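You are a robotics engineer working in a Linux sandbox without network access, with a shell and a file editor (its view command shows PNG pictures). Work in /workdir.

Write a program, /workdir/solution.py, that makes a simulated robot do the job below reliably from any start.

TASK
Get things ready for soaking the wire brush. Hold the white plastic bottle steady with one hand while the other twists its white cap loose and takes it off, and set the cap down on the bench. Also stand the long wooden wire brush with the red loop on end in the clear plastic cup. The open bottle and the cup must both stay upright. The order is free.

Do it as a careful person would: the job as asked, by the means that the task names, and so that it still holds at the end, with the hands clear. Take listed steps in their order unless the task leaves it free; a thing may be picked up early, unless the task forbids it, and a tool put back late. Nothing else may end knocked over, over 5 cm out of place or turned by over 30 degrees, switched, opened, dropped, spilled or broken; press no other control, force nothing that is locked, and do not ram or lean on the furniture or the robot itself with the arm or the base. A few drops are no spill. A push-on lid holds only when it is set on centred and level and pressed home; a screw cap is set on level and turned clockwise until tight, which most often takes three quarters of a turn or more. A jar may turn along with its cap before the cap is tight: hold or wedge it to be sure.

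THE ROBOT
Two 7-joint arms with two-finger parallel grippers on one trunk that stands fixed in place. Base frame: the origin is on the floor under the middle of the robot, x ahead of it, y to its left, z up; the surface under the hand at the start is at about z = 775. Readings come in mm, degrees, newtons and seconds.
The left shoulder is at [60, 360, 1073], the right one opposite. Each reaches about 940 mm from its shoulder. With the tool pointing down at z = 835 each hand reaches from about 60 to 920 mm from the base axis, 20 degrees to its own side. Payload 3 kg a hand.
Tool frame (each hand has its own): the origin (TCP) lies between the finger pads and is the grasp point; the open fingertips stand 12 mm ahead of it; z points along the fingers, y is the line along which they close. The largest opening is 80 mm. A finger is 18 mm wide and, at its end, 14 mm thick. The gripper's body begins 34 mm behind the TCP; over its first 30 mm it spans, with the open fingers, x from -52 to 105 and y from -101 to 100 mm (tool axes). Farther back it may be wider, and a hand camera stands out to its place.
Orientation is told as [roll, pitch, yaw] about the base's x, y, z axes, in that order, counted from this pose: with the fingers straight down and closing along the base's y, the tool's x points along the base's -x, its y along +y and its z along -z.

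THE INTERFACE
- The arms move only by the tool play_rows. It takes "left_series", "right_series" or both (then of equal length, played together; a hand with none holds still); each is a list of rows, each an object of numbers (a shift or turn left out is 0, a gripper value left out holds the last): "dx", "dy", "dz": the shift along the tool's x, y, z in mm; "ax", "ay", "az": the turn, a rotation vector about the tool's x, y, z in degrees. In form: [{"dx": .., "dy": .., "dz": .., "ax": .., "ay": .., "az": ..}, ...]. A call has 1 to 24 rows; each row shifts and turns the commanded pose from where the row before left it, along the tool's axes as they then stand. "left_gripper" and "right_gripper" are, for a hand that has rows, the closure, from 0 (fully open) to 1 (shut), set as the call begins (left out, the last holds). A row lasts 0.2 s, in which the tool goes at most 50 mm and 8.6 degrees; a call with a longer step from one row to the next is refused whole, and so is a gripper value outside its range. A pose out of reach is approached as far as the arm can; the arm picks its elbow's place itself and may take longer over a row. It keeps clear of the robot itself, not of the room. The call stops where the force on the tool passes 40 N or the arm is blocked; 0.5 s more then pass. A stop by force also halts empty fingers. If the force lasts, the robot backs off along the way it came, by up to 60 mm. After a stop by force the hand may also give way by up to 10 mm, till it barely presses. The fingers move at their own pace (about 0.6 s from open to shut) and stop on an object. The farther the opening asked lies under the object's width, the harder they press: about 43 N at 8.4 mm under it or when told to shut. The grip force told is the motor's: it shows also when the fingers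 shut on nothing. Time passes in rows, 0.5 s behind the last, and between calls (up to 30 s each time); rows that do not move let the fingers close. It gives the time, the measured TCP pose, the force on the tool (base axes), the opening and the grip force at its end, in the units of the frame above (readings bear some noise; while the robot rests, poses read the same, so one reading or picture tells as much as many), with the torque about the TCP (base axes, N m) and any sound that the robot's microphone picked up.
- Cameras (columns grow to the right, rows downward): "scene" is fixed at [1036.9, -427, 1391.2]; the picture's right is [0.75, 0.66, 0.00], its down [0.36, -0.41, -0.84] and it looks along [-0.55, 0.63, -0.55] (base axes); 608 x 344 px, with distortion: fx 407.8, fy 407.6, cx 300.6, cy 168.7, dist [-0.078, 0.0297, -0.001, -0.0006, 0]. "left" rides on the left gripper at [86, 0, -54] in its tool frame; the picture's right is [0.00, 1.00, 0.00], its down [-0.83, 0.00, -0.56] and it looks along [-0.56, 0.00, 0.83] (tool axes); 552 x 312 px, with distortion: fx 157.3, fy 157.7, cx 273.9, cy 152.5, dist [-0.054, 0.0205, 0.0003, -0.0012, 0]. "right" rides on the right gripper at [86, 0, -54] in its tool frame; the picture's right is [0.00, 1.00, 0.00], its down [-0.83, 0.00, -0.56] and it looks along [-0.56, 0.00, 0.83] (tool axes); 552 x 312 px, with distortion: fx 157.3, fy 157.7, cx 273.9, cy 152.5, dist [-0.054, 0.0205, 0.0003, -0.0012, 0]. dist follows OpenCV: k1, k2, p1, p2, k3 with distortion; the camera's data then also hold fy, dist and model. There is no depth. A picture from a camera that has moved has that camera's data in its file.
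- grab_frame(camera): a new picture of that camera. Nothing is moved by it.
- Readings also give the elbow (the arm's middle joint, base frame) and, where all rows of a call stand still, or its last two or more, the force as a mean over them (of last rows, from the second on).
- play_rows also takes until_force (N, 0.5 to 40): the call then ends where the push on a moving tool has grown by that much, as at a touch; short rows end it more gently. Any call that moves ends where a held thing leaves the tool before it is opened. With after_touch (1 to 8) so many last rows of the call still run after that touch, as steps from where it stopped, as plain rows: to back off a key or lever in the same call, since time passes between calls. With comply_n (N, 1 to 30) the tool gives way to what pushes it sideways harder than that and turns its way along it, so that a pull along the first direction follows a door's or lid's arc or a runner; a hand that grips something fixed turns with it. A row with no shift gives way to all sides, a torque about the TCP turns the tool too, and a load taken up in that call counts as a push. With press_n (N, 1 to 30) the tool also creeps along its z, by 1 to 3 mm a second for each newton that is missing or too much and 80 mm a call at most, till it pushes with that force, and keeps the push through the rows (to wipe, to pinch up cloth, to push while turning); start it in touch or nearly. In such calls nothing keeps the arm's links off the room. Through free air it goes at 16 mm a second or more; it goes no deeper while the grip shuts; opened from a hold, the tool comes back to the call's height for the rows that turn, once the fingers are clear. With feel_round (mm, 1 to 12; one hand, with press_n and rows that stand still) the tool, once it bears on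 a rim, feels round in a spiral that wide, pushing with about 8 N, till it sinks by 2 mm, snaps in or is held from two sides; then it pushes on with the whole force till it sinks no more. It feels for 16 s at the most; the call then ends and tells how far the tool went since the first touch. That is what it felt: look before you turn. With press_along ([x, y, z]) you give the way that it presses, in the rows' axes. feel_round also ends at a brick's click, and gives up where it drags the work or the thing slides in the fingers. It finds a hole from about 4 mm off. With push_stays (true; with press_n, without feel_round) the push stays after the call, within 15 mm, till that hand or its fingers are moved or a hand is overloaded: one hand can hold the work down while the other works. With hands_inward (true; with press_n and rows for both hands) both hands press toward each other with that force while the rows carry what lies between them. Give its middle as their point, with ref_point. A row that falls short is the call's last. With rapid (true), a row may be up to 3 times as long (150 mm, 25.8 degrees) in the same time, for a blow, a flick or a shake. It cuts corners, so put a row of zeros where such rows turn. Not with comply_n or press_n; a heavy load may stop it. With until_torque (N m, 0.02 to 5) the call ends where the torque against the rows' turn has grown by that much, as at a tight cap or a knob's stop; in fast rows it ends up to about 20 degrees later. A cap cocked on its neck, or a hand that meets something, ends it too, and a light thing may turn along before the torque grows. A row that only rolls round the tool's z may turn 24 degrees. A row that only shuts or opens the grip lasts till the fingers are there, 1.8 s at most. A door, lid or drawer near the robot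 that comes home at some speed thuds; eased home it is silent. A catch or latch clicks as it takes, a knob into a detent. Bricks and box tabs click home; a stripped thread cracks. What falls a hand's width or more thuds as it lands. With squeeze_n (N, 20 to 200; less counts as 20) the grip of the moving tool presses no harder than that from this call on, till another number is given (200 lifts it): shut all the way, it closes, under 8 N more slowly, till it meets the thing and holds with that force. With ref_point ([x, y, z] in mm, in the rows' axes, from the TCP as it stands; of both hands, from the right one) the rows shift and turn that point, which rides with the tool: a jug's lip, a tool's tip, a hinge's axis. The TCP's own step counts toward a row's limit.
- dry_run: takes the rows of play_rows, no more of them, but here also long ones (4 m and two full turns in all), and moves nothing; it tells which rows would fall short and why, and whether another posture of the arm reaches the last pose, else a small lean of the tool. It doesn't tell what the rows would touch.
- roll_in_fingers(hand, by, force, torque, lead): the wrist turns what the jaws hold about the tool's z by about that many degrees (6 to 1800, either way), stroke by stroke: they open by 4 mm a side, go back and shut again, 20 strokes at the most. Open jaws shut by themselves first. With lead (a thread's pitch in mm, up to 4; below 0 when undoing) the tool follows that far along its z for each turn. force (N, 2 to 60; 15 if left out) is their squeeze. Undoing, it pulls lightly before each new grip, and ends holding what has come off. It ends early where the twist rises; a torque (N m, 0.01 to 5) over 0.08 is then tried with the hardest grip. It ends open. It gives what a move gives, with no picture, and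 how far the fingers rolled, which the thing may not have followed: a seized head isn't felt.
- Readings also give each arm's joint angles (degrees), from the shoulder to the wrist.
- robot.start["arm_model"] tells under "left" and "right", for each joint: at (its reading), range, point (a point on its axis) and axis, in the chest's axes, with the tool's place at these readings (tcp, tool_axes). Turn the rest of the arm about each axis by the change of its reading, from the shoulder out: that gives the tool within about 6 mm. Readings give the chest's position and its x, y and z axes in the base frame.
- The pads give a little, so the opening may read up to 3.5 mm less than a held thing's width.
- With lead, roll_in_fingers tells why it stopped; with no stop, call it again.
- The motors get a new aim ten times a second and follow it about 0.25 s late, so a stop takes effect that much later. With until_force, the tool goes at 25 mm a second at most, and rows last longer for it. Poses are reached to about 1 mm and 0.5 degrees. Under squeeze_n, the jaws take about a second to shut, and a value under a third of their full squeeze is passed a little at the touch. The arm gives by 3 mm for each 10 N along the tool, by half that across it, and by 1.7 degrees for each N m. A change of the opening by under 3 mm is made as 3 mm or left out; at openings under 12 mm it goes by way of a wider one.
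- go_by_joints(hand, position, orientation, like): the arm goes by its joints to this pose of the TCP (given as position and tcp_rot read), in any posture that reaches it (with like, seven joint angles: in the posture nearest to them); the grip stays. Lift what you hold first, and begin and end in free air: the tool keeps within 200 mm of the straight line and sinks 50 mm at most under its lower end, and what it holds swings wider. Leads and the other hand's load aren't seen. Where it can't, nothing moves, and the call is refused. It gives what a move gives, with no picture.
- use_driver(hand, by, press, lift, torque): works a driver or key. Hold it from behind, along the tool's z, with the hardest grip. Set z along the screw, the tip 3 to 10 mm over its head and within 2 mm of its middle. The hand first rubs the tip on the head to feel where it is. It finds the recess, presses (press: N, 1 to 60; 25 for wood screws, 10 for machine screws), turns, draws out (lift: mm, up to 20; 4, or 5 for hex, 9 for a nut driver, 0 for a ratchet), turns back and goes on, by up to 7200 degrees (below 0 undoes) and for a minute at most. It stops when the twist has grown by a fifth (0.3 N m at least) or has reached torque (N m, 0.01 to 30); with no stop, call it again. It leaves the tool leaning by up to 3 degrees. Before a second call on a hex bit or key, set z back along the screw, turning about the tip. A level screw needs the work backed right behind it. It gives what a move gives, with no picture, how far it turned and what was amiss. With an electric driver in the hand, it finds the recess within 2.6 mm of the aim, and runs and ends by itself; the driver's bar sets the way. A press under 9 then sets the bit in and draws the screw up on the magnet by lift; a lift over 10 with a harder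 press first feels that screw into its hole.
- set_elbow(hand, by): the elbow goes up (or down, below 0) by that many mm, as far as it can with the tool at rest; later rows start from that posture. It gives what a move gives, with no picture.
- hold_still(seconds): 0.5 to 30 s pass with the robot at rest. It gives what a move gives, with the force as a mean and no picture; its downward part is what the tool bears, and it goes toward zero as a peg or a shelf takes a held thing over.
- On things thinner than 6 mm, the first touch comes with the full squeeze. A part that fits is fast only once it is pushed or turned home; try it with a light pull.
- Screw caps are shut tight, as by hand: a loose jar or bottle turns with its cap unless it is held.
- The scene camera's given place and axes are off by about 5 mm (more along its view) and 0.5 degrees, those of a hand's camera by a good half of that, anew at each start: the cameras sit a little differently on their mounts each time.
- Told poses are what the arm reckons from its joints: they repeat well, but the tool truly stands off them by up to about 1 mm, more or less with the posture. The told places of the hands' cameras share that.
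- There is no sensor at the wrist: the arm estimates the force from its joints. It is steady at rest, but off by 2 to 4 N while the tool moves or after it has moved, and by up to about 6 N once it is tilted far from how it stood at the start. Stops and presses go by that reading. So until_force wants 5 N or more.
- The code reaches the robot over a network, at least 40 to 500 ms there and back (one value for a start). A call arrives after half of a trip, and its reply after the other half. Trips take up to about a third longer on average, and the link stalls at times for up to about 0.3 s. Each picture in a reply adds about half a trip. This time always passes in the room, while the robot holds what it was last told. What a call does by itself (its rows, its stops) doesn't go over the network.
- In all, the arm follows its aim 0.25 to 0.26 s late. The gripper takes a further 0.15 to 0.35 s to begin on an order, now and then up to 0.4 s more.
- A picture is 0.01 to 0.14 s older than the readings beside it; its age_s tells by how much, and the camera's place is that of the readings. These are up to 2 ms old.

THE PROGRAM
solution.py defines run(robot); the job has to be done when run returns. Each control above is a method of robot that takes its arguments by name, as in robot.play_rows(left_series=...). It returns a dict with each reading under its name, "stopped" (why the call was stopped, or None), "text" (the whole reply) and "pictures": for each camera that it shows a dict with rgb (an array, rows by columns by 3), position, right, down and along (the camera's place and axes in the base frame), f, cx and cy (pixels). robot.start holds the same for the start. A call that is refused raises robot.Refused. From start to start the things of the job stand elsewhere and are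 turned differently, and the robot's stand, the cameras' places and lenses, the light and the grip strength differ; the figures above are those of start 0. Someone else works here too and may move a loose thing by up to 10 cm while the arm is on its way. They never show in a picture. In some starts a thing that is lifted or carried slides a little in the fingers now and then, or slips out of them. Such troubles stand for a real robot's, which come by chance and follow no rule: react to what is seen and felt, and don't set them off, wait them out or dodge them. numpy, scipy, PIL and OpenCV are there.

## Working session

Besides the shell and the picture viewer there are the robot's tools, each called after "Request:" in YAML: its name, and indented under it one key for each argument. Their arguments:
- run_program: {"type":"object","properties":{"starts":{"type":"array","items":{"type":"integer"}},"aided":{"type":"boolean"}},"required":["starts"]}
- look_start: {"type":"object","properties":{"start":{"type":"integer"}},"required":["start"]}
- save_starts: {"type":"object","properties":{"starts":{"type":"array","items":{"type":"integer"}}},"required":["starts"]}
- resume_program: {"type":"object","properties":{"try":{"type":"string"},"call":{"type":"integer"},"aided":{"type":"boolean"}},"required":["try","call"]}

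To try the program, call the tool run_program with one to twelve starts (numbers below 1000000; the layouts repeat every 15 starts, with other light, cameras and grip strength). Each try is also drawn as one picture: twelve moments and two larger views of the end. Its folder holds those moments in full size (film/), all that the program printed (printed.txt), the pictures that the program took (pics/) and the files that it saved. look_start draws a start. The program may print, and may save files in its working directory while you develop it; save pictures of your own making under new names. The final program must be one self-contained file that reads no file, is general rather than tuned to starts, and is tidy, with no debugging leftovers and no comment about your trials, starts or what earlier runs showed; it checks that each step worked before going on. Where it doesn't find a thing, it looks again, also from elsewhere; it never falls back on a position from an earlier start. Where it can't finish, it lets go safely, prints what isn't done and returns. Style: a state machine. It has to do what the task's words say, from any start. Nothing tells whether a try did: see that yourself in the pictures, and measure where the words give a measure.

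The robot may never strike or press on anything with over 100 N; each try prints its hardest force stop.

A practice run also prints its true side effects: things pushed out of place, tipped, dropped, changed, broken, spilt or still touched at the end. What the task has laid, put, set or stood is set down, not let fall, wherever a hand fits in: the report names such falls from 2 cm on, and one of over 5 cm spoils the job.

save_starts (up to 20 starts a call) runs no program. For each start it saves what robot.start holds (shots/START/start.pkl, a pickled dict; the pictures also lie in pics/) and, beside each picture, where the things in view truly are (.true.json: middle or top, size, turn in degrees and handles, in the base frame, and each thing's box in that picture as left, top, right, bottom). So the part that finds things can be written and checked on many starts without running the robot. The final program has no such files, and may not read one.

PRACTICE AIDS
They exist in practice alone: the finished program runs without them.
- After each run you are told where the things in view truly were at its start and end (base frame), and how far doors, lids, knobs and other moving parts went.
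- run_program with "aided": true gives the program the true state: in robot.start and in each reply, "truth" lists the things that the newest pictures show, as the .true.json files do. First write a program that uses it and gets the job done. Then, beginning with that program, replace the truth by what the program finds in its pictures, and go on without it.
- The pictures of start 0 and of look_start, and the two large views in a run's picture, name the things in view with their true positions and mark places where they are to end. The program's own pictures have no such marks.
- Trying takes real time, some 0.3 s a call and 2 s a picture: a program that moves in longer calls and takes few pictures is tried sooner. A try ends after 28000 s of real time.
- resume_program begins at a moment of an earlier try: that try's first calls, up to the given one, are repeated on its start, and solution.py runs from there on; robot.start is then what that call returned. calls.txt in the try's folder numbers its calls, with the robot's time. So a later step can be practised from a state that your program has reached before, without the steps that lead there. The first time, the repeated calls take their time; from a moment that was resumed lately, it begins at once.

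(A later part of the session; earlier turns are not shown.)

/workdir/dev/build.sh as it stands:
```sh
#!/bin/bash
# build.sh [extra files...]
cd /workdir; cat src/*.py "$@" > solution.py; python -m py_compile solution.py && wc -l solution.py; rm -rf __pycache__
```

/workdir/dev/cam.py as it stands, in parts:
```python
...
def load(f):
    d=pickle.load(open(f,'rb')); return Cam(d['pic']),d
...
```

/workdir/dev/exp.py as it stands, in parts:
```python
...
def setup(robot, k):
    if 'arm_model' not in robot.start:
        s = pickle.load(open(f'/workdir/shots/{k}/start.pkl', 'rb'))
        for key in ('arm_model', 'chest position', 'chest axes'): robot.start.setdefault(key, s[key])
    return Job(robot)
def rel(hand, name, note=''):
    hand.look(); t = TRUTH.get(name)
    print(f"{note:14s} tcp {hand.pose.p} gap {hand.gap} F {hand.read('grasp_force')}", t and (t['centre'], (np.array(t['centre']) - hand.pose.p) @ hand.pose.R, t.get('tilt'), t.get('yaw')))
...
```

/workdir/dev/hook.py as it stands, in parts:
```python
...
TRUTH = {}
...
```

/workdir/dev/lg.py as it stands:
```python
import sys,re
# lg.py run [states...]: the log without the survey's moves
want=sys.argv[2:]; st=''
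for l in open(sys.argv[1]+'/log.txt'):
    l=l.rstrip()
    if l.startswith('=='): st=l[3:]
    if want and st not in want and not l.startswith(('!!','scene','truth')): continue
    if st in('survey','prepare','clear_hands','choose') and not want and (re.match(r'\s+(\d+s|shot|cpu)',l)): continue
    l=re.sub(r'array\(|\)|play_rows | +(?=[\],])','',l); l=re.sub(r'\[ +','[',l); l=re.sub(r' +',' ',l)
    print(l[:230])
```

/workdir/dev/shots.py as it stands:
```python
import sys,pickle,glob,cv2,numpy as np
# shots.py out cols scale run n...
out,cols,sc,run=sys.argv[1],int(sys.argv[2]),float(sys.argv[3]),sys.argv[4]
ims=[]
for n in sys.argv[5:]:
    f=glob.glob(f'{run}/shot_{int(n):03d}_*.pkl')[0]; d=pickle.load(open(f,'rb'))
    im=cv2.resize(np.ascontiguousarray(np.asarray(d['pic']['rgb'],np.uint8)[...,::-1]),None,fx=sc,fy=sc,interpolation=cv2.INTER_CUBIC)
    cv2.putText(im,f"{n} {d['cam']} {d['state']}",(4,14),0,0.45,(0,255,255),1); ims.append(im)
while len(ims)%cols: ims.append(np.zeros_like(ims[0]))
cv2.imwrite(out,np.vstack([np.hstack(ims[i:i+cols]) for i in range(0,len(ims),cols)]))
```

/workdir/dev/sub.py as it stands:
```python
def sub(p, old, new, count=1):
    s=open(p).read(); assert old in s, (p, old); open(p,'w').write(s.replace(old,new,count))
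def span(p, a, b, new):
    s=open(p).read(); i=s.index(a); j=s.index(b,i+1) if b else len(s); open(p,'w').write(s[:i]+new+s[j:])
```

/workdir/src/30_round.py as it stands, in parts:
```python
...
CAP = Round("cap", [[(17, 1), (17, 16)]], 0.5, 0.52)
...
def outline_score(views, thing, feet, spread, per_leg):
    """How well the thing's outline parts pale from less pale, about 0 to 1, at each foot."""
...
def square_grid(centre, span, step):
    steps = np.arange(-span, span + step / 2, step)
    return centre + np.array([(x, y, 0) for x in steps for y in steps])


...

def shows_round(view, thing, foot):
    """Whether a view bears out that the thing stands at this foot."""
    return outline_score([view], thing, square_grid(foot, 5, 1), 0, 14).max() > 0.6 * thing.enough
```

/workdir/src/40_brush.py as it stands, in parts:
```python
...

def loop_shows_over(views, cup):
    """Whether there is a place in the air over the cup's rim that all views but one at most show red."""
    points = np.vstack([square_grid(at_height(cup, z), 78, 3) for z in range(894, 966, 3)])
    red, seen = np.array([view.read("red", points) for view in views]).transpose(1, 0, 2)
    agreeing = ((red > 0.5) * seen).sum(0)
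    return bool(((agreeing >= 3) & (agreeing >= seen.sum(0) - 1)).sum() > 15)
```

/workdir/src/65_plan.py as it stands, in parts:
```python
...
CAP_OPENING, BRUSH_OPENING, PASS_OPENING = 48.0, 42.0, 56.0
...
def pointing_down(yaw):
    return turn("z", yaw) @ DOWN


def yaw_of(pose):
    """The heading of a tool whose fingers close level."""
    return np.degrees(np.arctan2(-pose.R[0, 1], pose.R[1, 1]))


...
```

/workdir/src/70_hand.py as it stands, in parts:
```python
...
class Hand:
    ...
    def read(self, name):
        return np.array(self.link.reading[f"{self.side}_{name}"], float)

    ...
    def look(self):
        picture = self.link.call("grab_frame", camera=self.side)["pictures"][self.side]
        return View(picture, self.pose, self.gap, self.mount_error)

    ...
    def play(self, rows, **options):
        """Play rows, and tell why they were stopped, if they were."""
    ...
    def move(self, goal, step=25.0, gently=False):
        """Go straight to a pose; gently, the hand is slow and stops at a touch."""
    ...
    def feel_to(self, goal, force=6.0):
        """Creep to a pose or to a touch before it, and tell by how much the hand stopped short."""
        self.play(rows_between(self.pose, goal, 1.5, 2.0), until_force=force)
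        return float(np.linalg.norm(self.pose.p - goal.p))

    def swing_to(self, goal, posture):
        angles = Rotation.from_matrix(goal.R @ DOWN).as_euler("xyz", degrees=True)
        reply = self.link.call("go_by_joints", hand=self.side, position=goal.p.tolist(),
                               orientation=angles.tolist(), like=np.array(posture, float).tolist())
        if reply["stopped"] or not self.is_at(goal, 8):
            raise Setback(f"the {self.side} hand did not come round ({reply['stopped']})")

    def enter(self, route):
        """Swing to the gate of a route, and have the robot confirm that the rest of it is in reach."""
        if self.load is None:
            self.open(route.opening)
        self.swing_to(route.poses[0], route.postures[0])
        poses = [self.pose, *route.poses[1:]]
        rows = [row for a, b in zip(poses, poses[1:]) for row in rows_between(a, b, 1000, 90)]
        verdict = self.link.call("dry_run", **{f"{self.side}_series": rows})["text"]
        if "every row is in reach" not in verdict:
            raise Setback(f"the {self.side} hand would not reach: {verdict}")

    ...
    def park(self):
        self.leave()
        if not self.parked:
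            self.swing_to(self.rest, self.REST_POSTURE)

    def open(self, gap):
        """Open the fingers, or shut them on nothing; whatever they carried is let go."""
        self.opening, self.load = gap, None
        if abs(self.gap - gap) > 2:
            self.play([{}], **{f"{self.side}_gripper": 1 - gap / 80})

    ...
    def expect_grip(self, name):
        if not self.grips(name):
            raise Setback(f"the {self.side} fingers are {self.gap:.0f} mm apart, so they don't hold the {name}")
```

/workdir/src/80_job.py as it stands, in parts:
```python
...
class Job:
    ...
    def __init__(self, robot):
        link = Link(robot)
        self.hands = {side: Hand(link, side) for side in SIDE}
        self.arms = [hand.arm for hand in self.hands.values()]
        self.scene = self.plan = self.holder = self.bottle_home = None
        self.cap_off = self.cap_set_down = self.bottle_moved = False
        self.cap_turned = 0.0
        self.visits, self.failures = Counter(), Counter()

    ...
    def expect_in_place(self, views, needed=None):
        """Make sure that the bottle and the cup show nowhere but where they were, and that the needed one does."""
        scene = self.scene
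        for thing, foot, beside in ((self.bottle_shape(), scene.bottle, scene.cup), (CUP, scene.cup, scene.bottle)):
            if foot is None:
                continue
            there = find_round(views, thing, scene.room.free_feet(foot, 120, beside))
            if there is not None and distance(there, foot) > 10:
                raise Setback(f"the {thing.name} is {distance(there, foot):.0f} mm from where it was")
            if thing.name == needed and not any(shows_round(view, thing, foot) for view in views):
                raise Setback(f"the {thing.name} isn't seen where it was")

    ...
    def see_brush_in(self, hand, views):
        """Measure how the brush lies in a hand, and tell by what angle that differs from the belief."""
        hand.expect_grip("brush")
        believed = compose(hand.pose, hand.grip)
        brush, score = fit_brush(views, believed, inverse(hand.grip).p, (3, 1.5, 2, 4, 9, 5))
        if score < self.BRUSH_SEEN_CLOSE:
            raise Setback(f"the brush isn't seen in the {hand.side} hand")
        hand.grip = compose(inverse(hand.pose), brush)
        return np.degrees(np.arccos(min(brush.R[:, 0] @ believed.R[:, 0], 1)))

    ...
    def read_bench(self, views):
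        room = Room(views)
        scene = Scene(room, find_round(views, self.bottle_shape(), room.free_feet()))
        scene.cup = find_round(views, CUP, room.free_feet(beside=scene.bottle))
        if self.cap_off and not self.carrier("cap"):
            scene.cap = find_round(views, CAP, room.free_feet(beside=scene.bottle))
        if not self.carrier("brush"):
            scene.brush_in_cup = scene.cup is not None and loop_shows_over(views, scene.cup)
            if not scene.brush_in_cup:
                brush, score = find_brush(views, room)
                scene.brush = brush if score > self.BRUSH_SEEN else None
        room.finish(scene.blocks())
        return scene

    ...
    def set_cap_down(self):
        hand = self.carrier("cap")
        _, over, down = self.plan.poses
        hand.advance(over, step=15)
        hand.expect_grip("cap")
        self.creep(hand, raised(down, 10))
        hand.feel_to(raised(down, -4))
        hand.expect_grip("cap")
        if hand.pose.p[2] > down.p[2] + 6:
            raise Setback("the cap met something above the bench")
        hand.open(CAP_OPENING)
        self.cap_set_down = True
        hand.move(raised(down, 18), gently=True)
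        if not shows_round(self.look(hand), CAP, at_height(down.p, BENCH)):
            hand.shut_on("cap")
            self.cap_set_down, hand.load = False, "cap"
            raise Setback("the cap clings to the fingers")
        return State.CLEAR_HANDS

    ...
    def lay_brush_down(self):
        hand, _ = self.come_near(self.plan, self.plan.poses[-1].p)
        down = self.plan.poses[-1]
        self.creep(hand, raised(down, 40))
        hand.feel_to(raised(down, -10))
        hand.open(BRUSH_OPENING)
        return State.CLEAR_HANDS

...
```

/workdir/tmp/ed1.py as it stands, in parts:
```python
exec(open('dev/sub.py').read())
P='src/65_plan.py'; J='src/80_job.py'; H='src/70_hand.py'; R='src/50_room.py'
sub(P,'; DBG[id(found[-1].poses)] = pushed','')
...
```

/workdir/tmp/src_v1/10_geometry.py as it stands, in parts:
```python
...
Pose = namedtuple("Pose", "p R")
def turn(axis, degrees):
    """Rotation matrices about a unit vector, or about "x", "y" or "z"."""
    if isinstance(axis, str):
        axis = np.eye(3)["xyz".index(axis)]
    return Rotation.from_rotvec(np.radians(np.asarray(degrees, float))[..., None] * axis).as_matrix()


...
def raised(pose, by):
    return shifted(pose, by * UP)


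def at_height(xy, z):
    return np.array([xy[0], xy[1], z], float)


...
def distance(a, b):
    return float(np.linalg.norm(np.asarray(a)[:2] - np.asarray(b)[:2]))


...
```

```bash
cd /workdir && cat > tmp/ed2.py <<'EOF'
exec(open('dev/sub.py').read())
P='src/65_plan.py'; J='src/80_job.py'; H='src/70_hand.py'; B='src/40_brush.py'; O='src/30_round.py'
span(B,'def loop_shows_over','','''def loop_shows_over(views, cup):
    """Whether there is a place in the air over the cup's rim that several views show red."""
    points = np.vstack([square_grid(at_height(cup, z), 78, 3) for z in range(894, 966, 3)])
    red, seen = np.array([view.read("red", points) for view in views]).transpose(1, 0, 2)
    agreeing = ((red > 0.4) * seen).sum(0)
    return bool((agreeing >= np.maximum(0.4 * seen.sum(0), 3)).sum() > 8)
''')
sub(J,'''            scene.brush_in_cup = scene.cup is not None and loop_shows_over(views, scene.cup)
''','''            scene.brush_in_cup = self.brush_stood and scene.cup is not None and loop_shows_over(views, scene.cup)
''')
sub(J,'self.cap_set_down = self.bottle_moved = False','self.cap_set_down = self.bottle_moved = self.brush_stood = False')
sub(J,'''        hand.expect_grip("brush")
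        for opening in (hand.gap + 6''','''        hand.expect_grip("brush")
        self.brush_stood = True
        for opening in (hand.gap + 6''')
span(O,'def shows_round','','''def score_near(views, thing, foot):
    return outline_score(views, thing, square_grid(foot, 5, 1), 0, 14).max()


def shows_round(views, thing, foot):
    """Whether any view bears out that the thing stands at this foot."""
    return any(score_near([view], thing, foot) > 0.6 * thing.enough for view in views)
''')
sub(J,'''            if there is not None and distance(there, foot) > 10:
''','''            if there is not None and score_near(views, thing, there) > score_near(views, thing, foot) + 0.12:
''')
sub(J,'not any(shows_round(view, thing, foot) for view in views)','not shows_round(views, thing, foot)')
sub(J,'shows_round(self.look(hand), CAP','shows_round([self.look(hand)], CAP')
sub(J,'''        hand.feel_to(raised(down, -4))
        hand.expect_grip("cap")
''','''        hand.lower_to(raised(down, -10))
        hand.expect_grip("cap")
''')
sub(J,'''        hand.feel_to(raised(down, -10))
        hand.open(BRUSH_OPENING)''','''        hand.lower_to(raised(down, -15))
        hand.open(BRUSH_OPENING)''')
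sub(H,'''    def swing_to(''','''    def lower_to(self, goal):
        """Lower the hand until it bears on something, and take the push off again."""
        self.feel_to(goal)
        self.move(raised(self.pose, 0.8))

    def swing_to(''')
sub(H,'''        self.swing_to(route.poses[0], route.postures[0])
''','''        try:
            self.swing_to(route.poses[0], route.postures[0])
        except Setback:
            self.park()
            self.swing_to(route.poses[0], route.postures[0])
''')
sub(H,'"""Swing to the gate of a route, and have the robot confirm that the rest of it is in reach."""','"""Swing to the gate of a route, if need be by way of the rest pose, and make sure that it is all in reach."""')
EOF
python tmp/ed2.py; awk 'length>120{print FILENAME": "FNR}' src/*.py; python dev/lg.py runs/022_start8 pass_brush stand_brush| grep -E 'route|go_by|!!' | cut -c1-250;  python dev/lg.py runs/022_start6 pass_brush stand_brush | grep -E 'route|go_by|!!' | cut -c1-250; python dev/lg.py runs/022_start6 | grep -E 'scene|truth|==' | cut -c1-150
```

```text
 route right merit 48 [[583.3, -208.2, 1180.], [583.3, -208.2, 1125.1], [583.3, -88.2, 1125.1], [583.4, -32.8, 1082.2]] yaw -90 q [83.2 12.2 -65. 118.2 74.2 62.2 68.5]
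!! go_by_joints was refused: it found no way there; nothing moved
 route right merit 48 [[583.3, -208.2, 1180.], [583.3, -208.2, 1125.1], [583.3, -88.2, 1125.1], [583.4, -32.8, 1082.2]] yaw -90 q [83.2 12.2 -65. 118.2 74.2 62.2 68.5]
 288s go_by_joints right [583.6 -208.2 1180.3] F=[0.6 0.2 1.8] gap=15.2
 route left merit 42 [[575.5, 210.9, 1201.5], [575.5, 210.9, 1201.5], [575.5, 126.3, 1170.7], [575.5, 51.2, 1143.4]] yaw 90 q [85.4 2.5 -70. 121.4 82.3 68.1 62.3]
 293s go_by_joints left [575.6 210.7 1201.8] F=[0.6 -1. 0.3] gap=55.9
 324s go_by_joints right [400.4 -480.5 1179.7] F=[2.3 0.2 -0.4] gap=42.2
 route left merit 48 [[615.9, -25.9, 1180.], [640.5, -43., 1128.5], [639.8, -53.7, 1083.5], [639.8, -53.7, 953.5], [640.2, -47.3, 1013.2]] yaw 72 q [78. 48.4 -63.7 83.1 50.1 74.9 81.1]
 327s go_by_joints left [615.6 -26. 1179.6] F=[0.7 0.3 0.6] gap=26.3
 route left merit 48 [[462.3, 145.5, 1180.], [462.3, 145.5, 1173.], [462.3, 25.5, 1173.], [462.2, 25.5, 1103.]] yaw 120 q [130.4 -40.4 -75.4 117.5 -39.7 78.2 -170.9]
 448s go_by_joints left [462.4 145.8 1180.3] F=[2.1 0.3 -1.2] gap=15.1
 route right merit 45 [[605.6, -208.6, 1180.], [605.6, -208.6, 1098.], [560.6, -130.7, 1098.], [520.6, -61.4, 1098.]] yaw -60 q [57.3 27.5 -54.8 113.5 89.9 122.3 45.]
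 453s go_by_joints right [605.8 -208.3 1180.5] F=[1.1 3.9 -2.5] gap=55.7
 494s go_by_joints left [400. 480.2 1179.6] F=[-0.4 -1.7 1.6] gap=42.0
 route right merit 48 [[665., 32.9, 1180.], [665., 32.9, 1127.3], [684.4, 48.4, 1082.3], [684.4, 48.4, 952.3], [672.7, 39.1, 1010.4]] yaw -144 q [9.6 31.2 27.9 91.8 -17.2 46.7 -173.5]
!! go_by_joints was refused: it found no way there; nothing moved
 route right merit 48 [[629.5, 65.4, 1180.], [653.5, 83.3, 1126.8], [676.3, 77.3, 1081.8], [676.3, 77.3, 951.8], [662.6, 80.9, 1010.1]] yaw -12 q [67.3 41. -39.6 80.2 16.6 58.1 41.4]
 540s go_by_joints right [629.3 65.5 1180.2] F=[1.5 0.5 0.8] gap=26.4
== prepare
== survey
 fit_brush [530.1 90.1 775.] score 0.48 centre [530.1 90.1 786.] truth [531.0, 91.0, 786.0] turn [0. 0. 1.5] tipshift [-0.4 -3.8 0.]
 fit_brush [522.4 84.3 775.] score 0.21 centre [522.4 84.3 786.] truth [531.0, 91.0, 786.0] turn [0. 0. -2.] tipshift [0.1 -2.3 0.]
 fit_brush [528.4 92.4 775.] score 0.16 centre [528.4 92.4 786.] truth [531.0, 91.0, 786.0] turn [0. 0. -6.4] tipshift [-5.1 10.1 0.]
scene [541.2 -86.5 775.] [712.2 69.2 775.] None ([530.1, 90.1, 775.], 169 False
truth [541.0, -86.0, 854.0] [713.0, 69.0, 830.0] [541.0, -86.0, 928.0] [531.0, 91.0, 786.0]
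== choose
== hold_bottle
== unscrew
== choose
== set_cap_down
== clear_hands
== survey
 fit_brush [529.9 90.1 775.] score 0.48 centre [529.9 90.1 786.] truth [531.0, 91.0, 786.0] turn [0. 0. 1.4] tipshift [-0.6 -3.6 0.]
 fit_brush [522.1 84.1 775.] score 0.21 centre [522.1 84.1 786.] truth [531.0, 91.0, 786.0] turn [0. 0. -2.1] tipshift [-0.1 -2.7 0.]
 fit_brush [528.4 92.3 775.] score 0.16 centre [528.4 92.3 786.] truth [531.0, 91.0, 786.0] turn [0. 0. -7.6] tipshift [-6. 11.8 0.]
scene [540.8 -86.2 775.] [712.2 69.5 775.] [754.8 -43.5 775.] ([529.9, 90.1, 775.], 169 False
truth [541.0, -86.0, 854.0] [713.0, 69.0, 830.0] [754.0, -43.0, 783.0] [531.0, 91.0, 786.0]
== choose
== push_brush
 fit_brush [529.7 90.4 775.] score 0.87 centre [529.7 90.4 786.] truth [531.0, 91.0, 786.0] turn [0. 0. -0.9] tipshift [0.2 2. 0.]
 fit_brush [530.5 91.4 775.] score 0.75 centre [530.5 91.4 786.] truth [531.0, 91.0, 786.0] turn [0. 0. 0.9] tipshift [0.4 -0.7 0.]
== clear_hands
== survey
 fit_brush [518.5 44.3 775.] score 0.48 centre [518.5 44.3 786.] truth [520.0, 45.0, 786.0] turn [0. 0. 1.9] tipshift [-3.4 -4.1 0.]
 fit_brush [510.4 39.1 775.] score 0.21 centre [510.4 39.1 786.] truth [520.0, 45.0, 786.0] turn [0. 0. -4.6] tipshift [-0.4 -7.2 0.]
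 fit_brush [519.1 39.9 775.] score 0.18 centre [519.1 39.9 786.] truth [520.0, 45.0, 786.0] turn [0. 0. 7.9] tipshift [-13.5 -4.5 0.]
scene [540.8 -86.2 775.] [712.2 69.5 775.] [755. -42.8 775.] ([518.5, 44.3, 775.], 158 False
truth [541.0, -86.0, 854.0] [713.0, 69.0, 830.0] [754.0, -43.0, 783.0] [520.0, 45.0, 786.0]
== choose
== take_brush
 fit_brush [521. 44. 775.] score 0.80 centre [521. 44. 786.] truth [520.0, 45.0, 786.0] turn [0. 0. -0.3] tipshift [2.7 0.3 0.]
 fit_brush [520. 44. 775.] score 0.86 centre [520. 44. 786.] truth [520.0, 45.0, 786.0] turn [0. 0. 0.1] tipshift [-1.1 -0.2 0.]
 fit_brush [519.6 43.7 775.] score 0.87 centre [519.6 43.7 786.] truth [520.0, 45.0, 786.0] turn [0. 0. 0.2] tipshift [-0.6 -0.6 0.]
== choose
== pass_brush
 fit_brush [480.6 0.6 1089.4] score 0.85 centre [480.5 0.7 1100.4] truth [481.0, 0.0, 1101.0] turn [-0.4 1.1 0.7] tipshift [-1.2 -0.2 -2.3]
 fit_brush [480.4 0.5 1089.4] score 0.85 centre [480.3 0.7 1100.4] truth [481.0, 1.0, 1101.0] turn [0.2 0.6 0.] tipshift [-0.2 -0.1 -1.1]
 fit_brush [563.9 -147.5 1171.9] score 0.89 centre [564. -147.4 1182.9] truth [565.0, -147.0, 1183.0] turn [0.9 0.4 -0.6] tipshift [0.8 0.2 -1.1]
== choose
== stand_brush
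== clear_hands
== survey
scene [541. -86.5 775.] [712.2 69. 775.] [755. -44. 775.] None False
truth [541.0, -86.0, 854.0] [713.0, 69.0, 830.0] [754.0, -43.0, 783.0] [398.0, -484.0, 1107.0]
== choose
== stand_brush
 fit_brush [700.9 65.5 1013.3] score 0.85 centre [690.6 68.3 1010.6] truth [691.0, 69.0, 1011.0] turn [2. -0.3 -0.1] tipshift [-0.5 0.1 -0.1]
== clear_hands
== survey
 fit_brush [913.4 -315.8 775.] score 0.11 centre [913.4 -315.8 786.] truth [686.0, 73.0, 873.0] turn [0. 0. -3.9] tipshift [12.6 2.7 0.]
 fit_brush [952.8 -406. 775.] score 0.10 centre [952.8 -406. 786.] truth [686.0, 73.0, 873.0] turn [0. 0. 9.1] tipshift [11.7 19.3 0.]
 fit_brush [965.1 -326. 775.] score 0.11 centre [965.1 -326. 786.] truth [686.0, 73.0, 873.0] turn [0. 0. 5.3] tipshift [-13.3 -0.7 0.]
 fit_brush [925.1 -325.7 775.] score 0.11 centre [925.1 -325.7 786.] truth [686.0, 73.0, 873.0] turn [0. 0. 1.3] tipshift [-2. -4.7 0.]
 fit_brush [956.6 -337.1 775.] score 0.10 centre [956.6 -337.1 786.] truth [686.0, 73.0, 873.0] turn [0. 0. 2.8] tipshift [-10.6 11.5 0.]
 fit_brush [903.9 -314.8 775.] score 0.11 centre [903.9 -314.8 786.] truth [686.0, 73.0, 873.0] turn [0. 0. -7.] tipshift [24.5 -7.3 0.]
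 fit_brush [926. -324.9 775.] score 0.10 centre [926. -324.9 786.] truth [686.0, 73.0, 873.0] turn [0. 0. -1.9] tipshift [4.6 -0.6 0.]
 fit_brush [968.1 -343.5 775.] score 0.09 centre [968.1 -343.5 786.] truth [686.0, 73.0, 873.0] turn [0. 0. 1.8] tipshift [-5. 14.2 0.]
 fit_brush [894.7 -317.5 775.] score 0.09 centre [894.7 -317.5 786.] truth [686.0, 73.0, 873.0] turn [0. 0. 3.5] tipshift [-1.8 -15.2 0.]
scene [540.8 -86.5 775.] [713. 69.2 775.] [754.5 -43.2 775.] None False
truth [541.0, -86.0, 854.0] [713.0, 69.0, 830.0] [754.0, -43.0, 783.0] [686.0, 73.0, 873.0]
== choose
== finish
```

```bash
cd /workdir && python dev/lg.py runs/022_start6 hold_bottle unscrew set_cap_down | grep -v -E '^ (shot|round)|^scene|^truth' | cut -c1-130 | head -70; for r in 3 7 8; do python dev/lg.py runs/022_start$r unscrew | grep -E '^ [0-9]+s' | tail -5| cut -c1-130; done
```

```text
== hold_bottle
 route left merit 32 [[497.2, -10.3, 1100.], [497.2, -10.3, 923.], [522.2, -53.6, 868.], [537.2, -79.6, 868.]] yaw -60 q [24.2 29.
 50s go_by_joints left [497.6 -10.5 1099.7] F=[0.6 -0.6 1.4] gap=79.9
 55s right [701.6 -167.5 1089.5] F=[1.3 0.1 -0.4] gap=79.9
 56s left [497.9 -10.3 1040.6] F=[1.8 -0.8 -0.1] gap=79.9
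 60s left [497.1 -9.3 1012.1] F=[0.3 -0.3 -0.3] gap=79.9 G
 64s left [497.5 -10.7 981.7] F=[0.1 -0.9 -0.2] gap=79.9 G
 68s left [497.3 -10. 952.3] F=[0.7 -2.6 -1.7] gap=79.9 G
 71s left [496.5 -10.4 923.3] F=[2.3 -2.7 -1.4] gap=79.9 G
 75s left [505.6 -24.4 904.4] F=[2.6 -2.6 -2.2] gap=79.9 G
 78s left [512.5 -38.5 886.5] F=[1.1 -1.9 -1.] gap=79.9 G
 82s left [521.3 -51.8 868.4] F=[1.2 -0.9 -1.4] gap=79.9 G
 85s left [529.8 -64.8 867.8] F=[0.9 0.2 0.5] gap=79.9 G
 88s left [536.1 -78.3 868.2] F=[-0.4 -0.4 -1.] gap=79.9 G
 q [24.9 29.3 14.5 121.3 151.1 39.7 -171.6]
 92s left [536.2 -78.2 868.2] F=[-0.6 -0.4 -1.1] gap=75.1
 93s left [536.2 -78.2 868.2] F=[-0.6 -0.3 -1.1] gap=75.1
 cpu 2.2
== unscrew
 route right merit 27 [[541.2, -86.5, 1100.], [541.2, -86.5, 979.], [541.2, -86.5, 934.], [541.2, -86.5, 934.]] yaw 155 q [77.7 17
 94s right [701.5 -167.6 1089.7] F=[0.7 0. 0.4] gap=48.0
 98s go_by_joints right [541.1 -86.2 1100.] F=[1.8 1.7 0.5] gap=48.0
 101s right [541.5 -86.8 978.5] F=[1. 1.1 0.3] gap=48.0
 104s right [540.6 -86.7 934.] F=[1.7 0.6 -0.1] gap=48.0 G
 q [80.8 18.4 -52.1 125.2 20.3 45.1 -69.5]
 106s right [540.6 -87. 934.] F=[1.4 0.4 0.1] gap=32.4
 107s right [540.6 -87. 934.] F=[1.3 0.2 -0.1] gap=32.4
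 111s right [541.1 -86.5 935.1] F=[1.4 0.5 -0.2] gap=32.4
 112s right [541.1 -86.5 935.1] F=[1.3 0.3 -0.2] gap=48.5
 115s right [541. -86.6 934.8] F=[1. 0.8 0.6] gap=48.5
 q [80.5 18.4 -51.8 124.9 20.2 45.4 -69.5]
 117s right [540.8 -86.6 934.8] F=[0.5 0.6 0.7] gap=32.4
 118s right [540.8 -86.6 934.8] F=[0.5 0.5 0.7] gap=32.4
 122s right [541.1 -86.6 935.6] F=[1.6 1.3 0.1] gap=32.4
 123s right [541.1 -86.6 935.6] F=[1.5 0.3 -0.3] gap=48.5
 126s right [541. -87.4 935.5] F=[1. 0.3 1.2] gap=48.5
 q [79.5 17.9 -51. 124.9 19.8 45.6 -69.5]
 128s right [540.5 -87.4 935.6] F=[0.6 0.8 1.5] gap=32.9
 129s right [540.5 -87.4 935.6] F=[1.5 0.4 1.3] gap=32.9
 132s right [541.5 -86.7 936.4] F=[2.1 0.7 -0.6] gap=32.9
 134s right [541.5 -86.6 936.4] F=[1.5 0.8 -0.2] gap=47.8
 137s right [540.6 -86.9 936.] F=[1. -0.4 1.9] gap=47.8
 q [80.9 18.3 -52.3 125. 20.7 45.6 -69.8]
 139s right [540.7 -87. 936.1] F=[0.7 -0.3 1.9] gap=32.6
 140s right [540.7 -87. 936.1] F=[0.7 -0.1 2.] gap=32.6
 143s right [541.1 -86.9 936.7] F=[1.8 0.1 0.8] gap=32.6
 147s right [541.3 -87.2 954.9] F=[1. 0.1 -0.3] gap=32.6 G
 148s right [540.9 -86.5 971.2] F=[1.3 -0.1 0.2] gap=32.6
 cpu 0.1
== set_cap_down
 153s right [760. -39.7 971.1] F=[1.5 0. 0.4] gap=32.6
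 156s right [759.5 -39.1 942.6] F=[0.6 0.9 0.] gap=32.6 G
 159s right [760.7 -40. 913.8] F=[0.7 0.6 -0.3] gap=32.6 G
 162s right [760.1 -39.7 885.1] F=[1.3 0.4 0.2] gap=32.6 G
 165s right [759.3 -40.1 856.3] F=[1.3 0.1 0.7] gap=32.6 G
 168s right [759.2 -39.9 827.5] F=[1.3 1. 0.4] gap=32.6 G
 171s right [760.3 -40.8 798.8] F=[2.5 1.1 0.2] gap=32.6 G
 175s right [760.5 -39.1 788.2] F=[2.5 0.9 1.2] gap=32.6 G stopped in row 10 (right hand: the force on the tool change
 176s right [759.9 -39.7 788.2] F=[2.3 0.1 0.1] gap=47.8
 178s right [759.7 -39.9 806.7] F=[1.5 1.1 0.1] gap=47.8 G
 cpu 0.6
!! go_by_joints was refused: it found no way there; nothing moved
 198s left [609.7 90.3 936.] F=[0.8 -0.8 0.6] gap=32.4
 199s left [609.7 90.3 936.] F=[0.9 -0.7 0.8] gap=32.4
 202s left [609.9 90.5 936.9] F=[0.9 1.7 0.9] gap=32.4
 205s left [610. 90.1 955.5] F=[0.6 0.1 -3.1] gap=32.4 G
 206s left [609.4 90.5 971.3] F=[0.1 0.8 -2.6] gap=32.4
 115s left [527.1 47.5 936.5] F=[-0.4 -1.6 -0.1] gap=32.5
 116s left [527.1 47.5 936.5] F=[-0.3 -1.6 -0.1] gap=32.5
 119s left [526.9 47.2 937.4] F=[0.5 -2.3 -0.1] gap=32.5
 122s left [527.4 47. 954.6] F=[-1.4 1.1 -0.2] gap=32.5 G
 123s left [526. 47.7 972.9] F=[-2.4 0.2 -1.1] gap=32.5
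 103s left [519.6 -97.7 935.2] F=[0.2 -2. 0.3] gap=32.9
 104s left [519.6 -97.7 935.2] F=[0. -2. 0.2] gap=32.9
 107s left [520. -98.1 936.] F=[0.5 -1.6 0.5] gap=32.9
 110s left [520.3 -97.4 954.2] F=[0.9 0. -1.] gap=32.9 G
 111s left [519.5 -98.1 970.9] F=[1.5 0.1 -0.5] gap=32.9
```

```bash
cd /workdir && awk '/== set_cap_down/{f=1} /== clear_hands/{f=0} f&&/shot/{printf "%s ",$2}' runs/022_start6/log.txt; python - <<'EOF'
import pickle,glob
for f in sorted(glob.glob('runs/022_start6/shot_*.pkl')):
    d=pickle.load(open(f,'rb'))
    if d['state']=='set_cap_down': print(f[-18:], d['read']['right_position'], d['truth']['isopropyl bottle cap']['centre'])
EOF
```

```text
29 30 31 32 33 34 35 shot_029_right.pkl [759.5, -39.1, 942.6] [759.0, -39.0, 937.0]
shot_030_right.pkl [760.7, -40.0, 913.8] [760.0, -39.0, 909.0]
shot_031_right.pkl [760.1, -39.7, 885.1] [759.0, -39.0, 880.0]
shot_032_right.pkl [759.3, -40.1, 856.3] [759.0, -39.0, 851.0]
shot_033_right.pkl [759.2, -39.9, 827.5] [759.0, -39.0, 823.0]
shot_034_right.pkl [760.3, -40.8, 798.8] [760.0, -40.0, 794.0]
shot_035_right.pkl [759.7, -39.9, 806.7] [754.0, -43.0, 783.0]
```

```bash
cd /workdir && python dev/shots.py tmp/a.png 2 1.2 runs/022_start6 34 35; python - <<'EOF'
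import pickle,glob
d=pickle.load(open('runs/022_start6/shot_035_right.pkl','rb')); print(d['read']['right_tcp_rot'], d['truth']['isopropyl bottle cap'])
EOF
cat tmp/e1.py | head -60; cat dev/exp.py
```

```text
[0.4, 0.0, 124.7] {'name': 'isopropyl bottle cap', 'centre': [754.0, -43.0, 783.0], 'size': [34.0, 34.0, 16.0], 'yaw': -23.0, 'tilt': 0, 'foot_top_z': [775.0, 791.0]}
def run(robot):
    job = setup(robot, 14); job.prepare(); sc = ideal(14); N = 'brass brush'
    route = next(take_routes(sc, job.arms, 5)); hand = job.hands[route.arm.side]
    hand.enter(route); hand.move(route.poses[1]); hand.move(route.poses[2], gently=True); hand.shut_on('brush')
    home = Pose(np.array([800, 0, BENCH]), turn('z', 0))
    put = compose(compose(home, inverse(sc.brush)), route.poses[2])
    hand.move(raised(route.poses[2], 4)); hand.move(raised(put, 4), gently=True); hand.move(put); hand.open(BRUSH_OPENING); hand.move(raised(put, 40))
    for tilt, along, low in itertools.product((0, 14, 24, 32), (-76, -71, -66, -61, -56, -50), (1, 3.5)):
        b = true_brush(hand)
        if distance(b.p, home.p) > 45 or TRUTH[N]['tilt'] > 8: print('lost', TRUTH[N]); break
        g = over_bench(grasp_on(b, along, tilt), BRUSH_OPENING, low)
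        if not any(find_routes(sc.changed(brush=b), [hand.arm], [(0, [hand.pose, raised(g, 25), g])], BRUSH_OPENING, (), 3, posture=hand.posture)): print('x', end=' '); continue
        hand.move(raised(g, 25), step=10); hand.move(raised(g, 6), step=8)
        hand.feel_to(g, 6); g = hand.pose
        z = g.p[2] - fingers_reach(g.R, 42, -UP) - BENCH
        hand.play([{}], squeeze_n=30, **{f'{hand.side}_gripper': 1.0}); hand.play([{}]); g0 = hand.gap
        hand.play(rows_between(g, raised(g, 14), 4, 4) + [{'dy': 12, 'az': 5}, {'dy': -12, 'az': -5}, {'dy': -12, 'az': -5}, {'dy': 12, 'az': 5}] + [{'dz': -12}, {'dz': 12}] * 3 + [{}] * 8)
        hand.look(); t = TRUTH[N]
        print(f"{tilt} {along} z {z:.1f} gap {g0} -> {hand.gap} rose {t['centre'][2] - 786:.0f} tilt {t['tilt']}")
        back = compose(compose(home, inverse(b)), g)
        hand.move(raised(back, 8), step=6); hand.feel_to(back); hand.open(BRUSH_OPENING); hand.move(raised(back, 30), step=10)

# ---- experiment helpers
def setup(robot, k):
    if 'arm_model' not in robot.start:
        s = pickle.load(open(f'/workdir/shots/{k}/start.pkl', 'rb'))
        for key in ('arm_model', 'chest position', 'chest axes'): robot.start.setdefault(key, s[key])
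    return Job(robot)
def rel(hand, name, note=''):
    hand.look(); t = TRUTH.get(name)
    print(f"{note:14s} tcp {hand.pose.p} gap {hand.gap} F {hand.read('grasp_force')}", t and (t['centre'], (np.array(t['centre']) - hand.pose.p) @ hand.pose.R, t.get('tilt'), t.get('yaw')))
DBG = {}
def ideal(k):
    import types
    g = dict(globals()); exec(open('/workdir/dev/layouts.py').read().replace("g=globals()", "g=Room.finish.__globals__").replace("HANDS", "SIDE"), g); return g['ideal_scene'](k)
def true_brush(hand):
    v = hand.look(); t = TRUTH['brass brush']
    guess = Pose(at_height(t['centre'], BENCH), turn('z', t['yaw'] + 90))
    return fit_brush([v], guess, KNOT, (2, 2, 0, 0, 0, 1.5))[0]
```

View /workdir/tmp/a.png

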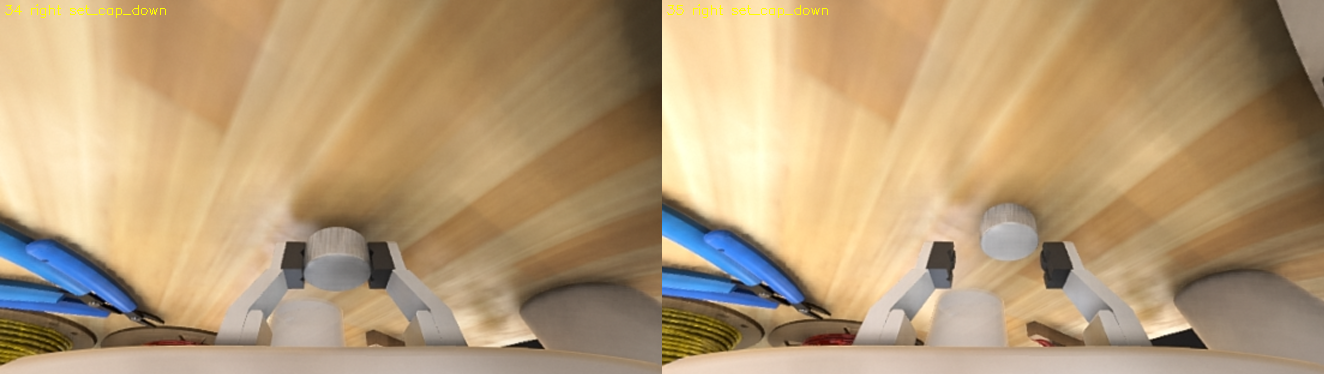

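```bash
cd /workdir && grep -n -E ' 17[5-9](\.| )' runs/022_start6/calls.txt | cut -c1-140 | head; cat > tmp/e1.py <<'EOF'
def run(robot):
    job = setup(robot, 6); hand = job.hands['right']; N = 'isopropyl bottle cap'
    R0 = pointing_down(yaw_of(hand.pose)); rnd = np.random.default_rng(1)
    for squeeze, depth in itertools.product((60, 20), (789, 787.5)):
        out = []
        for i in range(14):
            hand.look(); c = np.array(TRUTH[N]['centre'])
            if c[2] > 786: out.append(f'STUCK {c}'); break
            g = Pose(at_height(c, depth) + np.r_[rnd.normal(size=2), 0], R0 @ turn('z', rnd.uniform(-10, 10)))
            hand.move(raised(g, 18)); hand.move(g, step=8)
            hand.play([{}], squeeze_n=squeeze, right_gripper=1.0); hand.play([{}]); gap = hand.gap
            down = Pose(np.array([757, -41, 789.0]), R0 @ turn('z', rnd.uniform(-30, 30)))
            hand.move(raised(down, 8), step=8); hand.lower_to(raised(down, -10)); p = hand.pose
            hand.opening = 48; st = hand.play([{}], right_gripper=0.4)
            hand.move(raised(p, 18), step=8); hand.look()
            d = (np.array(TRUTH[N]['centre']) - p.p) @ p.R
            out.append(f"{d[1]:.0f}{'!' if st else ''}")
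        print(squeeze, depth, gap, round(p.p[2], 1), *out)
EOF
dev/build.sh dev/hook.py dev/exp.py tmp/e1.py
```

```text
95:95 176.2 s play_rows
96:96 178.1 s play_rows
97:97 178.5 s grab_frame
1762 solution.py
```

Request:
resume_program:
  try: "runs/022_start6"
  call: 96
  aided: true

```text
start 6: the program ran to its end; ended at 1190 s after 617 calls; force stops 0; side effects: ipa bottle is still touched; picture: runs/023_start6/film.png
truly, at the start (base frame, mm): isopropyl bottle middle [541.0, -86.0, 854.0], turned 89.0 degrees; brass brush middle [531.0, 91.0, 786.0], turned 79.0 degrees; rinse cup middle [713.0, 69.0, 830.0], turned -70.0 degrees; isopropyl bottle cap middle [541.0, -86.0, 928.0], turned 89.0 degrees; filament dryer lid middle [670.0, -290.0, 888.0], turned to -0.0 degrees (shut 0.0, open 100.0); filament dryer plug middle [490.0, -190.0, 830.0], turned -6.0 degrees; grey filament spool middle [572.0, 264.0, 808.0], turned -10.0 degrees; filament dryer middle [685.0, -290.0, 808.0], turned 90.0 degrees; filament dryer cord middle [490.0, -337.0, 790.0]; red filament spool middle [773.0, 276.0, 808.0], turned -12.0 degrees; filament dryer start button middle [818.0, -192.0, 819.0], slid to -0.0 (shut 0.0, open 4.0); silver filament spool middle [580.0, 466.0, 808.0], turned -57.0 degrees; empty spool middle [600.0, -584.0, 836.0], turned 10.0 degrees
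truly, at the end (base frame, mm): isopropyl bottle middle [541.0, -86.0, 854.0], turned 88.0 degrees; brass brush middle [531.0, 91.0, 786.0], turned 79.0 degrees; rinse cup middle [713.0, 69.0, 830.0], turned -70.0 degrees; isopropyl bottle cap middle [756.0, -41.0, 783.0], turned -117.0 degrees; filament dryer plug middle [490.0, -190.0, 830.0], turned -6.0 degrees; filament dryer start button middle [818.0, -192.0, 819.0], slid to -0.0 (shut 0.0, open 4.0); spent desiccant canister middle [890.0, -150.0, 801.0], turned 70.0 degrees; flush cutters handle middle [876.0, 102.0, 780.0], turned to -0.0 degrees (shut 0.0, open 19.0); flush cutters handle middle [905.0, 83.0, 780.0], turned to -0.0 degrees (shut 0.0, open 19.0); spent desiccant canister middle [940.0, -150.0, 801.0], turned 70.0 degrees; flush cutters middle [889.0, 155.0, 780.0], turned 57.0 degrees; filament dryer lid middle [670.0, -290.0, 888.0], turned to -0.0 degrees (shut 0.0, open 100.0); flush cutters middle [918.0, 136.0, 780.0], turned 57.0 degrees; filament dryer middle [685.0, -290.0, 808.0], turned 90.0 degrees; filament dryer cord middle [490.0, -337.0, 790.0]; red filament spool middle [773.0, 276.0, 808.0], turned -12.0 degrees
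truly, parts that move: filament dryer lid turns from 0 (shut) to 100 (open) degrees: -0 at the start, -0 to -0 on the way, -0 at the end; filament dryer start button slides from 0 (shut) to 4 (open) mm: -0 at the start, -0 to -0 on the way, -0 at the end; winder take up turntable turns from 0 (shut) to 360 (open) degrees: -0 at the start, -0 to -0 on the way, -0 at the end; flush cutters handle turns from 0 (shut) to 19 (open) degrees: -0 at the start, -0 to -0 on the way, -0 at the end; flush cutters handle turns from 0 (shut) to 19 (open) degrees: -0 at the start, -0 to -0 on the way, -0 at the end; flush cutters handle turns from 0 (shut) to 19 (open) degrees: -0 at the start, -0 to -0 on the way, -0 at the end
60 789 32.4 789.9 2 0 -1 -0 -0 1 0 1 1 1 -0 -1 1 0
60 787.5 32.4 788.3 -0 0 1 -1 -0 1 -0 0 -0 -0 -0 2 0 -0
20 789 32.6 789.4 0 0 -0 -0 -1 0 -0 -1 0 0 -0 -0 -0 0
20 787.5 32.6 788.5 -1 -2 -0 -1 0 -0 1 0 -0 0 -0 -0 -1 0
```

```bash
cd /workdir && sed -n 90,97p runs/022_start6/calls.txt; cat > tmp/e1.py <<'EOF'
def run(robot):
    job = setup(robot, 6); hand = job.hands['right']; N = 'isopropyl bottle cap'
    rel(hand, N, 'held')
    for g in (36, 40, 48, 60):
        hand.open(g); rel(hand, N, f'open {g}')
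    p = hand.pose
    for h in (2, 4, 8, 18):
        hand.move(raised(p, h)); rel(hand, N, f'up {h}')
EOF
dev/build.sh dev/hook.py dev/exp.py tmp/e1.py
```

```text
90 167.7 s play_rows
91 168.1 s grab_frame
92 170.7 s play_rows
93 171.1 s grab_frame
94 174.7 s play_rows
95 176.2 s play_rows
96 178.1 s play_rows
97 178.5 s grab_frame
1752 solution.py
```

Request:
resume_program:
  try: "runs/022_start6"
  call: 94
  aided: true

```text
start 6: the program ran to its end; ended at 192 s after 17 calls; force stops 0; side effects: ipa bottle is still touched; picture: runs/024_start6/film.png
truly, at the start (base frame, mm): isopropyl bottle middle [541.0, -86.0, 854.0], turned 89.0 degrees; brass brush middle [531.0, 91.0, 786.0], turned 79.0 degrees; rinse cup middle [713.0, 69.0, 830.0], turned -70.0 degrees; isopropyl bottle cap middle [541.0, -86.0, 928.0], turned 89.0 degrees; filament dryer lid middle [670.0, -290.0, 888.0], turned to -0.0 degrees (shut 0.0, open 100.0); filament dryer plug middle [490.0, -190.0, 830.0], turned -6.0 degrees; grey filament spool middle [572.0, 264.0, 808.0], turned -10.0 degrees; filament dryer middle [685.0, -290.0, 808.0], turned 90.0 degrees; filament dryer cord middle [490.0, -337.0, 790.0]; red filament spool middle [773.0, 276.0, 808.0], turned -12.0 degrees; filament dryer start button middle [818.0, -192.0, 819.0], slid to -0.0 (shut 0.0, open 4.0); silver filament spool middle [580.0, 466.0, 808.0], turned -57.0 degrees; empty spool middle [600.0, -584.0, 836.0], turned 10.0 degrees
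truly, at the end (base frame, mm): isopropyl bottle middle [541.0, -86.0, 854.0], turned 89.0 degrees; brass brush middle [531.0, 91.0, 786.0], turned 79.0 degrees; rinse cup middle [713.0, 69.0, 830.0], turned -70.0 degrees; isopropyl bottle cap middle [759.0, -39.0, 783.0], turned -22.0 degrees; filament dryer plug middle [490.0, -190.0, 830.0], turned -6.0 degrees; filament dryer start button middle [818.0, -192.0, 819.0], slid to -0.0 (shut 0.0, open 4.0); spent desiccant canister middle [890.0, -150.0, 801.0], turned 70.0 degrees; flush cutters handle middle [876.0, 102.0, 780.0], turned to -0.0 degrees (shut 0.0, open 19.0); flush cutters handle middle [905.0, 83.0, 780.0], turned to -0.0 degrees (shut 0.0, open 19.0); spent desiccant canister middle [940.0, -150.0, 801.0], turned 70.0 degrees; flush cutters middle [889.0, 155.0, 780.0], turned 57.0 degrees; flush cutters middle [918.0, 136.0, 780.0], turned 57.0 degrees; filament dryer lid middle [670.0, -290.0, 888.0], turned to -0.0 degrees (shut 0.0, open 100.0); filament dryer middle [685.0, -290.0, 808.0], turned 90.0 degrees; filament dryer cord middle [490.0, -337.0, 790.0]; red filament spool middle [773.0, 276.0, 808.0], turned -12.0 degrees
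truly, parts that move: filament dryer lid turns from 0 (shut) to 100 (open) degrees: -0 at the start, -0 to -0 on the way, -0 at the end; filament dryer start button slides from 0 (shut) to 4 (open) mm: -0 at the start, -0 to -0 on the way, -0 at the end; winder take up turntable turns from 0 (shut) to 360 (open) degrees: -0 at the start, -0 to -0 on the way, -0 at the end; flush cutters handle turns from 0 (shut) to 19 (open) degrees: -0 at the start, -0 to -0 on the way, -0 at the end; flush cutters handle turns from 0 (shut) to 19 (open) degrees: -0 at the start, -0 to -0 on the way, -0 at the end; flush cutters handle turns from 0 (shut) to 19 (open) degrees: -0 at the start, -0 to -0 on the way, -0 at the end
held           tcp [760.3 -39.1 788.3] gap 32.6 F 37.2 ([760.0, -38.0, 783.0], array([-1.1, -0.4,  5.3]), 0, -22.0)
open 36        tcp [759.8 -39.8 788.4] gap 35.8 F 0.1 ([759.0, -39.0, 783.0], array([-1.1,  0.2,  5.4]), 0, -22.0)
open 40        tcp [759.8 -39.8 788.5] gap 39.6 F 0.1 ([759.0, -39.0, 783.0], array([-1.1,  0.2,  5.5]), 0, -22.0)
open 48        tcp [759.8 -39.8 788.5] gap 47.8 F 0.0 ([759.0, -39.0, 783.0], array([-1.1,  0.2,  5.5]), 0, -22.0)
open 60        tcp [759.8 -39.8 788.5] gap 59.8 F 0.1 ([759.0, -39.0, 783.0], array([-1.1,  0.2,  5.5]), 0, -22.0)
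up 2           tcp [760.  -40.1 789.8] gap 59.8 F 0.1 ([759.0, -39.0, 783.0], array([-1.5,  0.1,  6.8]), 0, -22.0)
up 4           tcp [760.1 -38.9 793.1] gap 59.8 F 0.2 ([759.0, -39.0, 783.0], array([-0.5,  0.9, 10.1]), 0, -22.0)
up 8           tcp [759.8 -39.8 796.1] gap 59.8 F 0.0 ([759.0, -39.0, 783.0], array([-1.1,  0.1, 13.1]), 0, -22.0)
up 18          tcp [759.6 -40.2 806.5] gap 59.8 F 0.0 ([759.0, -39.0, 783.0], array([-1.3, -0.4, 23.5]), 0, -22.0)
```

```bash
cd /workdir && cat > tmp/e1.py <<'EOF'
def run(robot):
    job = setup(robot, 6); hand = job.hands['right']; N = 'isopropyl bottle cap'
    hand.open(48); rel(hand, N, f'open')
    p = hand.pose
    for h in (4, 18):
        hand.move(raised(p, h)); rel(hand, N, f'up {h}')
EOF
dev/build.sh dev/hook.py dev/exp.py tmp/e1.py
```

```text
1750 solution.py
```

Request:
resume_program:
  try: "runs/022_start6"
  call: 94
  aided: true

```text
start 6: the program ran to its end; ended at 181 s after 6 calls; force stops 0; side effects: ipa bottle is still touched; picture: runs/025_start6/film.png
truly, at the start (base frame, mm): isopropyl bottle middle [541.0, -86.0, 854.0], turned 89.0 degrees; brass brush middle [531.0, 91.0, 786.0], turned 79.0 degrees; rinse cup middle [713.0, 69.0, 830.0], turned -70.0 degrees; isopropyl bottle cap middle [541.0, -86.0, 928.0], turned 89.0 degrees; filament dryer lid middle [670.0, -290.0, 888.0], turned to -0.0 degrees (shut 0.0, open 100.0); filament dryer plug middle [490.0, -190.0, 830.0], turned -6.0 degrees; grey filament spool middle [572.0, 264.0, 808.0], turned -10.0 degrees; filament dryer middle [685.0, -290.0, 808.0], turned 90.0 degrees; filament dryer cord middle [490.0, -337.0, 790.0]; red filament spool middle [773.0, 276.0, 808.0], turned -12.0 degrees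; filament dryer start button middle [818.0, -192.0, 819.0], slid to -0.0 (shut 0.0, open 4.0); silver filament spool middle [580.0, 466.0, 808.0], turned -57.0 degrees; empty spool middle [600.0, -584.0, 836.0], turned 10.0 degrees
truly, at the end (base frame, mm): isopropyl bottle middle [541.0, -86.0, 854.0], turned 89.0 degrees; brass brush middle [531.0, 91.0, 786.0], turned 79.0 degrees; rinse cup middle [713.0, 69.0, 830.0], turned -70.0 degrees; isopropyl bottle cap middle [754.0, -43.0, 783.0], turned -23.0 degrees; filament dryer plug middle [490.0, -190.0, 830.0], turned -6.0 degrees; spent desiccant canister middle [890.0, -150.0, 801.0], turned 70.0 degrees; flush cutters handle middle [876.0, 102.0, 780.0], turned to -0.0 degrees (shut 0.0, open 19.0); flush cutters handle middle [905.0, 83.0, 780.0], turned to -0.0 degrees (shut 0.0, open 19.0); spent desiccant canister middle [940.0, -150.0, 801.0], turned 70.0 degrees; flush cutters middle [889.0, 155.0, 780.0], turned 57.0 degrees; flush cutters middle [918.0, 136.0, 780.0], turned 57.0 degrees; filament dryer lid middle [670.0, -290.0, 888.0], turned to -0.0 degrees (shut 0.0, open 100.0); filament dryer middle [685.0, -290.0, 808.0], turned 90.0 degrees; red filament spool middle [773.0, 276.0, 808.0], turned -12.0 degrees; grey filament spool middle [572.0, 264.0, 808.0], turned -10.0 degrees; yellow filament spool middle [978.0, 274.0, 808.0], turned -39.0 degrees
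truly, parts that move: filament dryer lid turns from 0 (shut) to 100 (open) degrees: -0 at the start, -0 to -0 on the way, -0 at the end; filament dryer start button slides from 0 (shut) to 4 (open) mm: -0 at the start, -0 to -0 on the way, -0 at the end; flush cutters handle turns from 0 (shut) to 19 (open) degrees: -0 at the start, -0 to -0 on the way, -0 at the end; flush cutters handle turns from 0 (shut) to 19 (open) degrees: -0 at the start, -0 to -0 on the way, -0 at the end
open           tcp [759.9 -39.7 788.3] gap 47.8 F 0.0 ([754.0, -43.0, 783.0], array([-0.6,  6.7,  5.3]), 0, -23.0)
up 4           tcp [759.9 -39.8 792.2] gap 47.8 F 0.0 ([754.0, -43.0, 783.0], array([-0.7,  6.6,  9.2]), 0, -23.0)
up 18          tcp [759.9 -39.2 806.2] gap 47.8 F 0.1 ([754.0, -43.0, 783.0], array([-0.2,  6.8, 23.3]), 0, -23.0)
```

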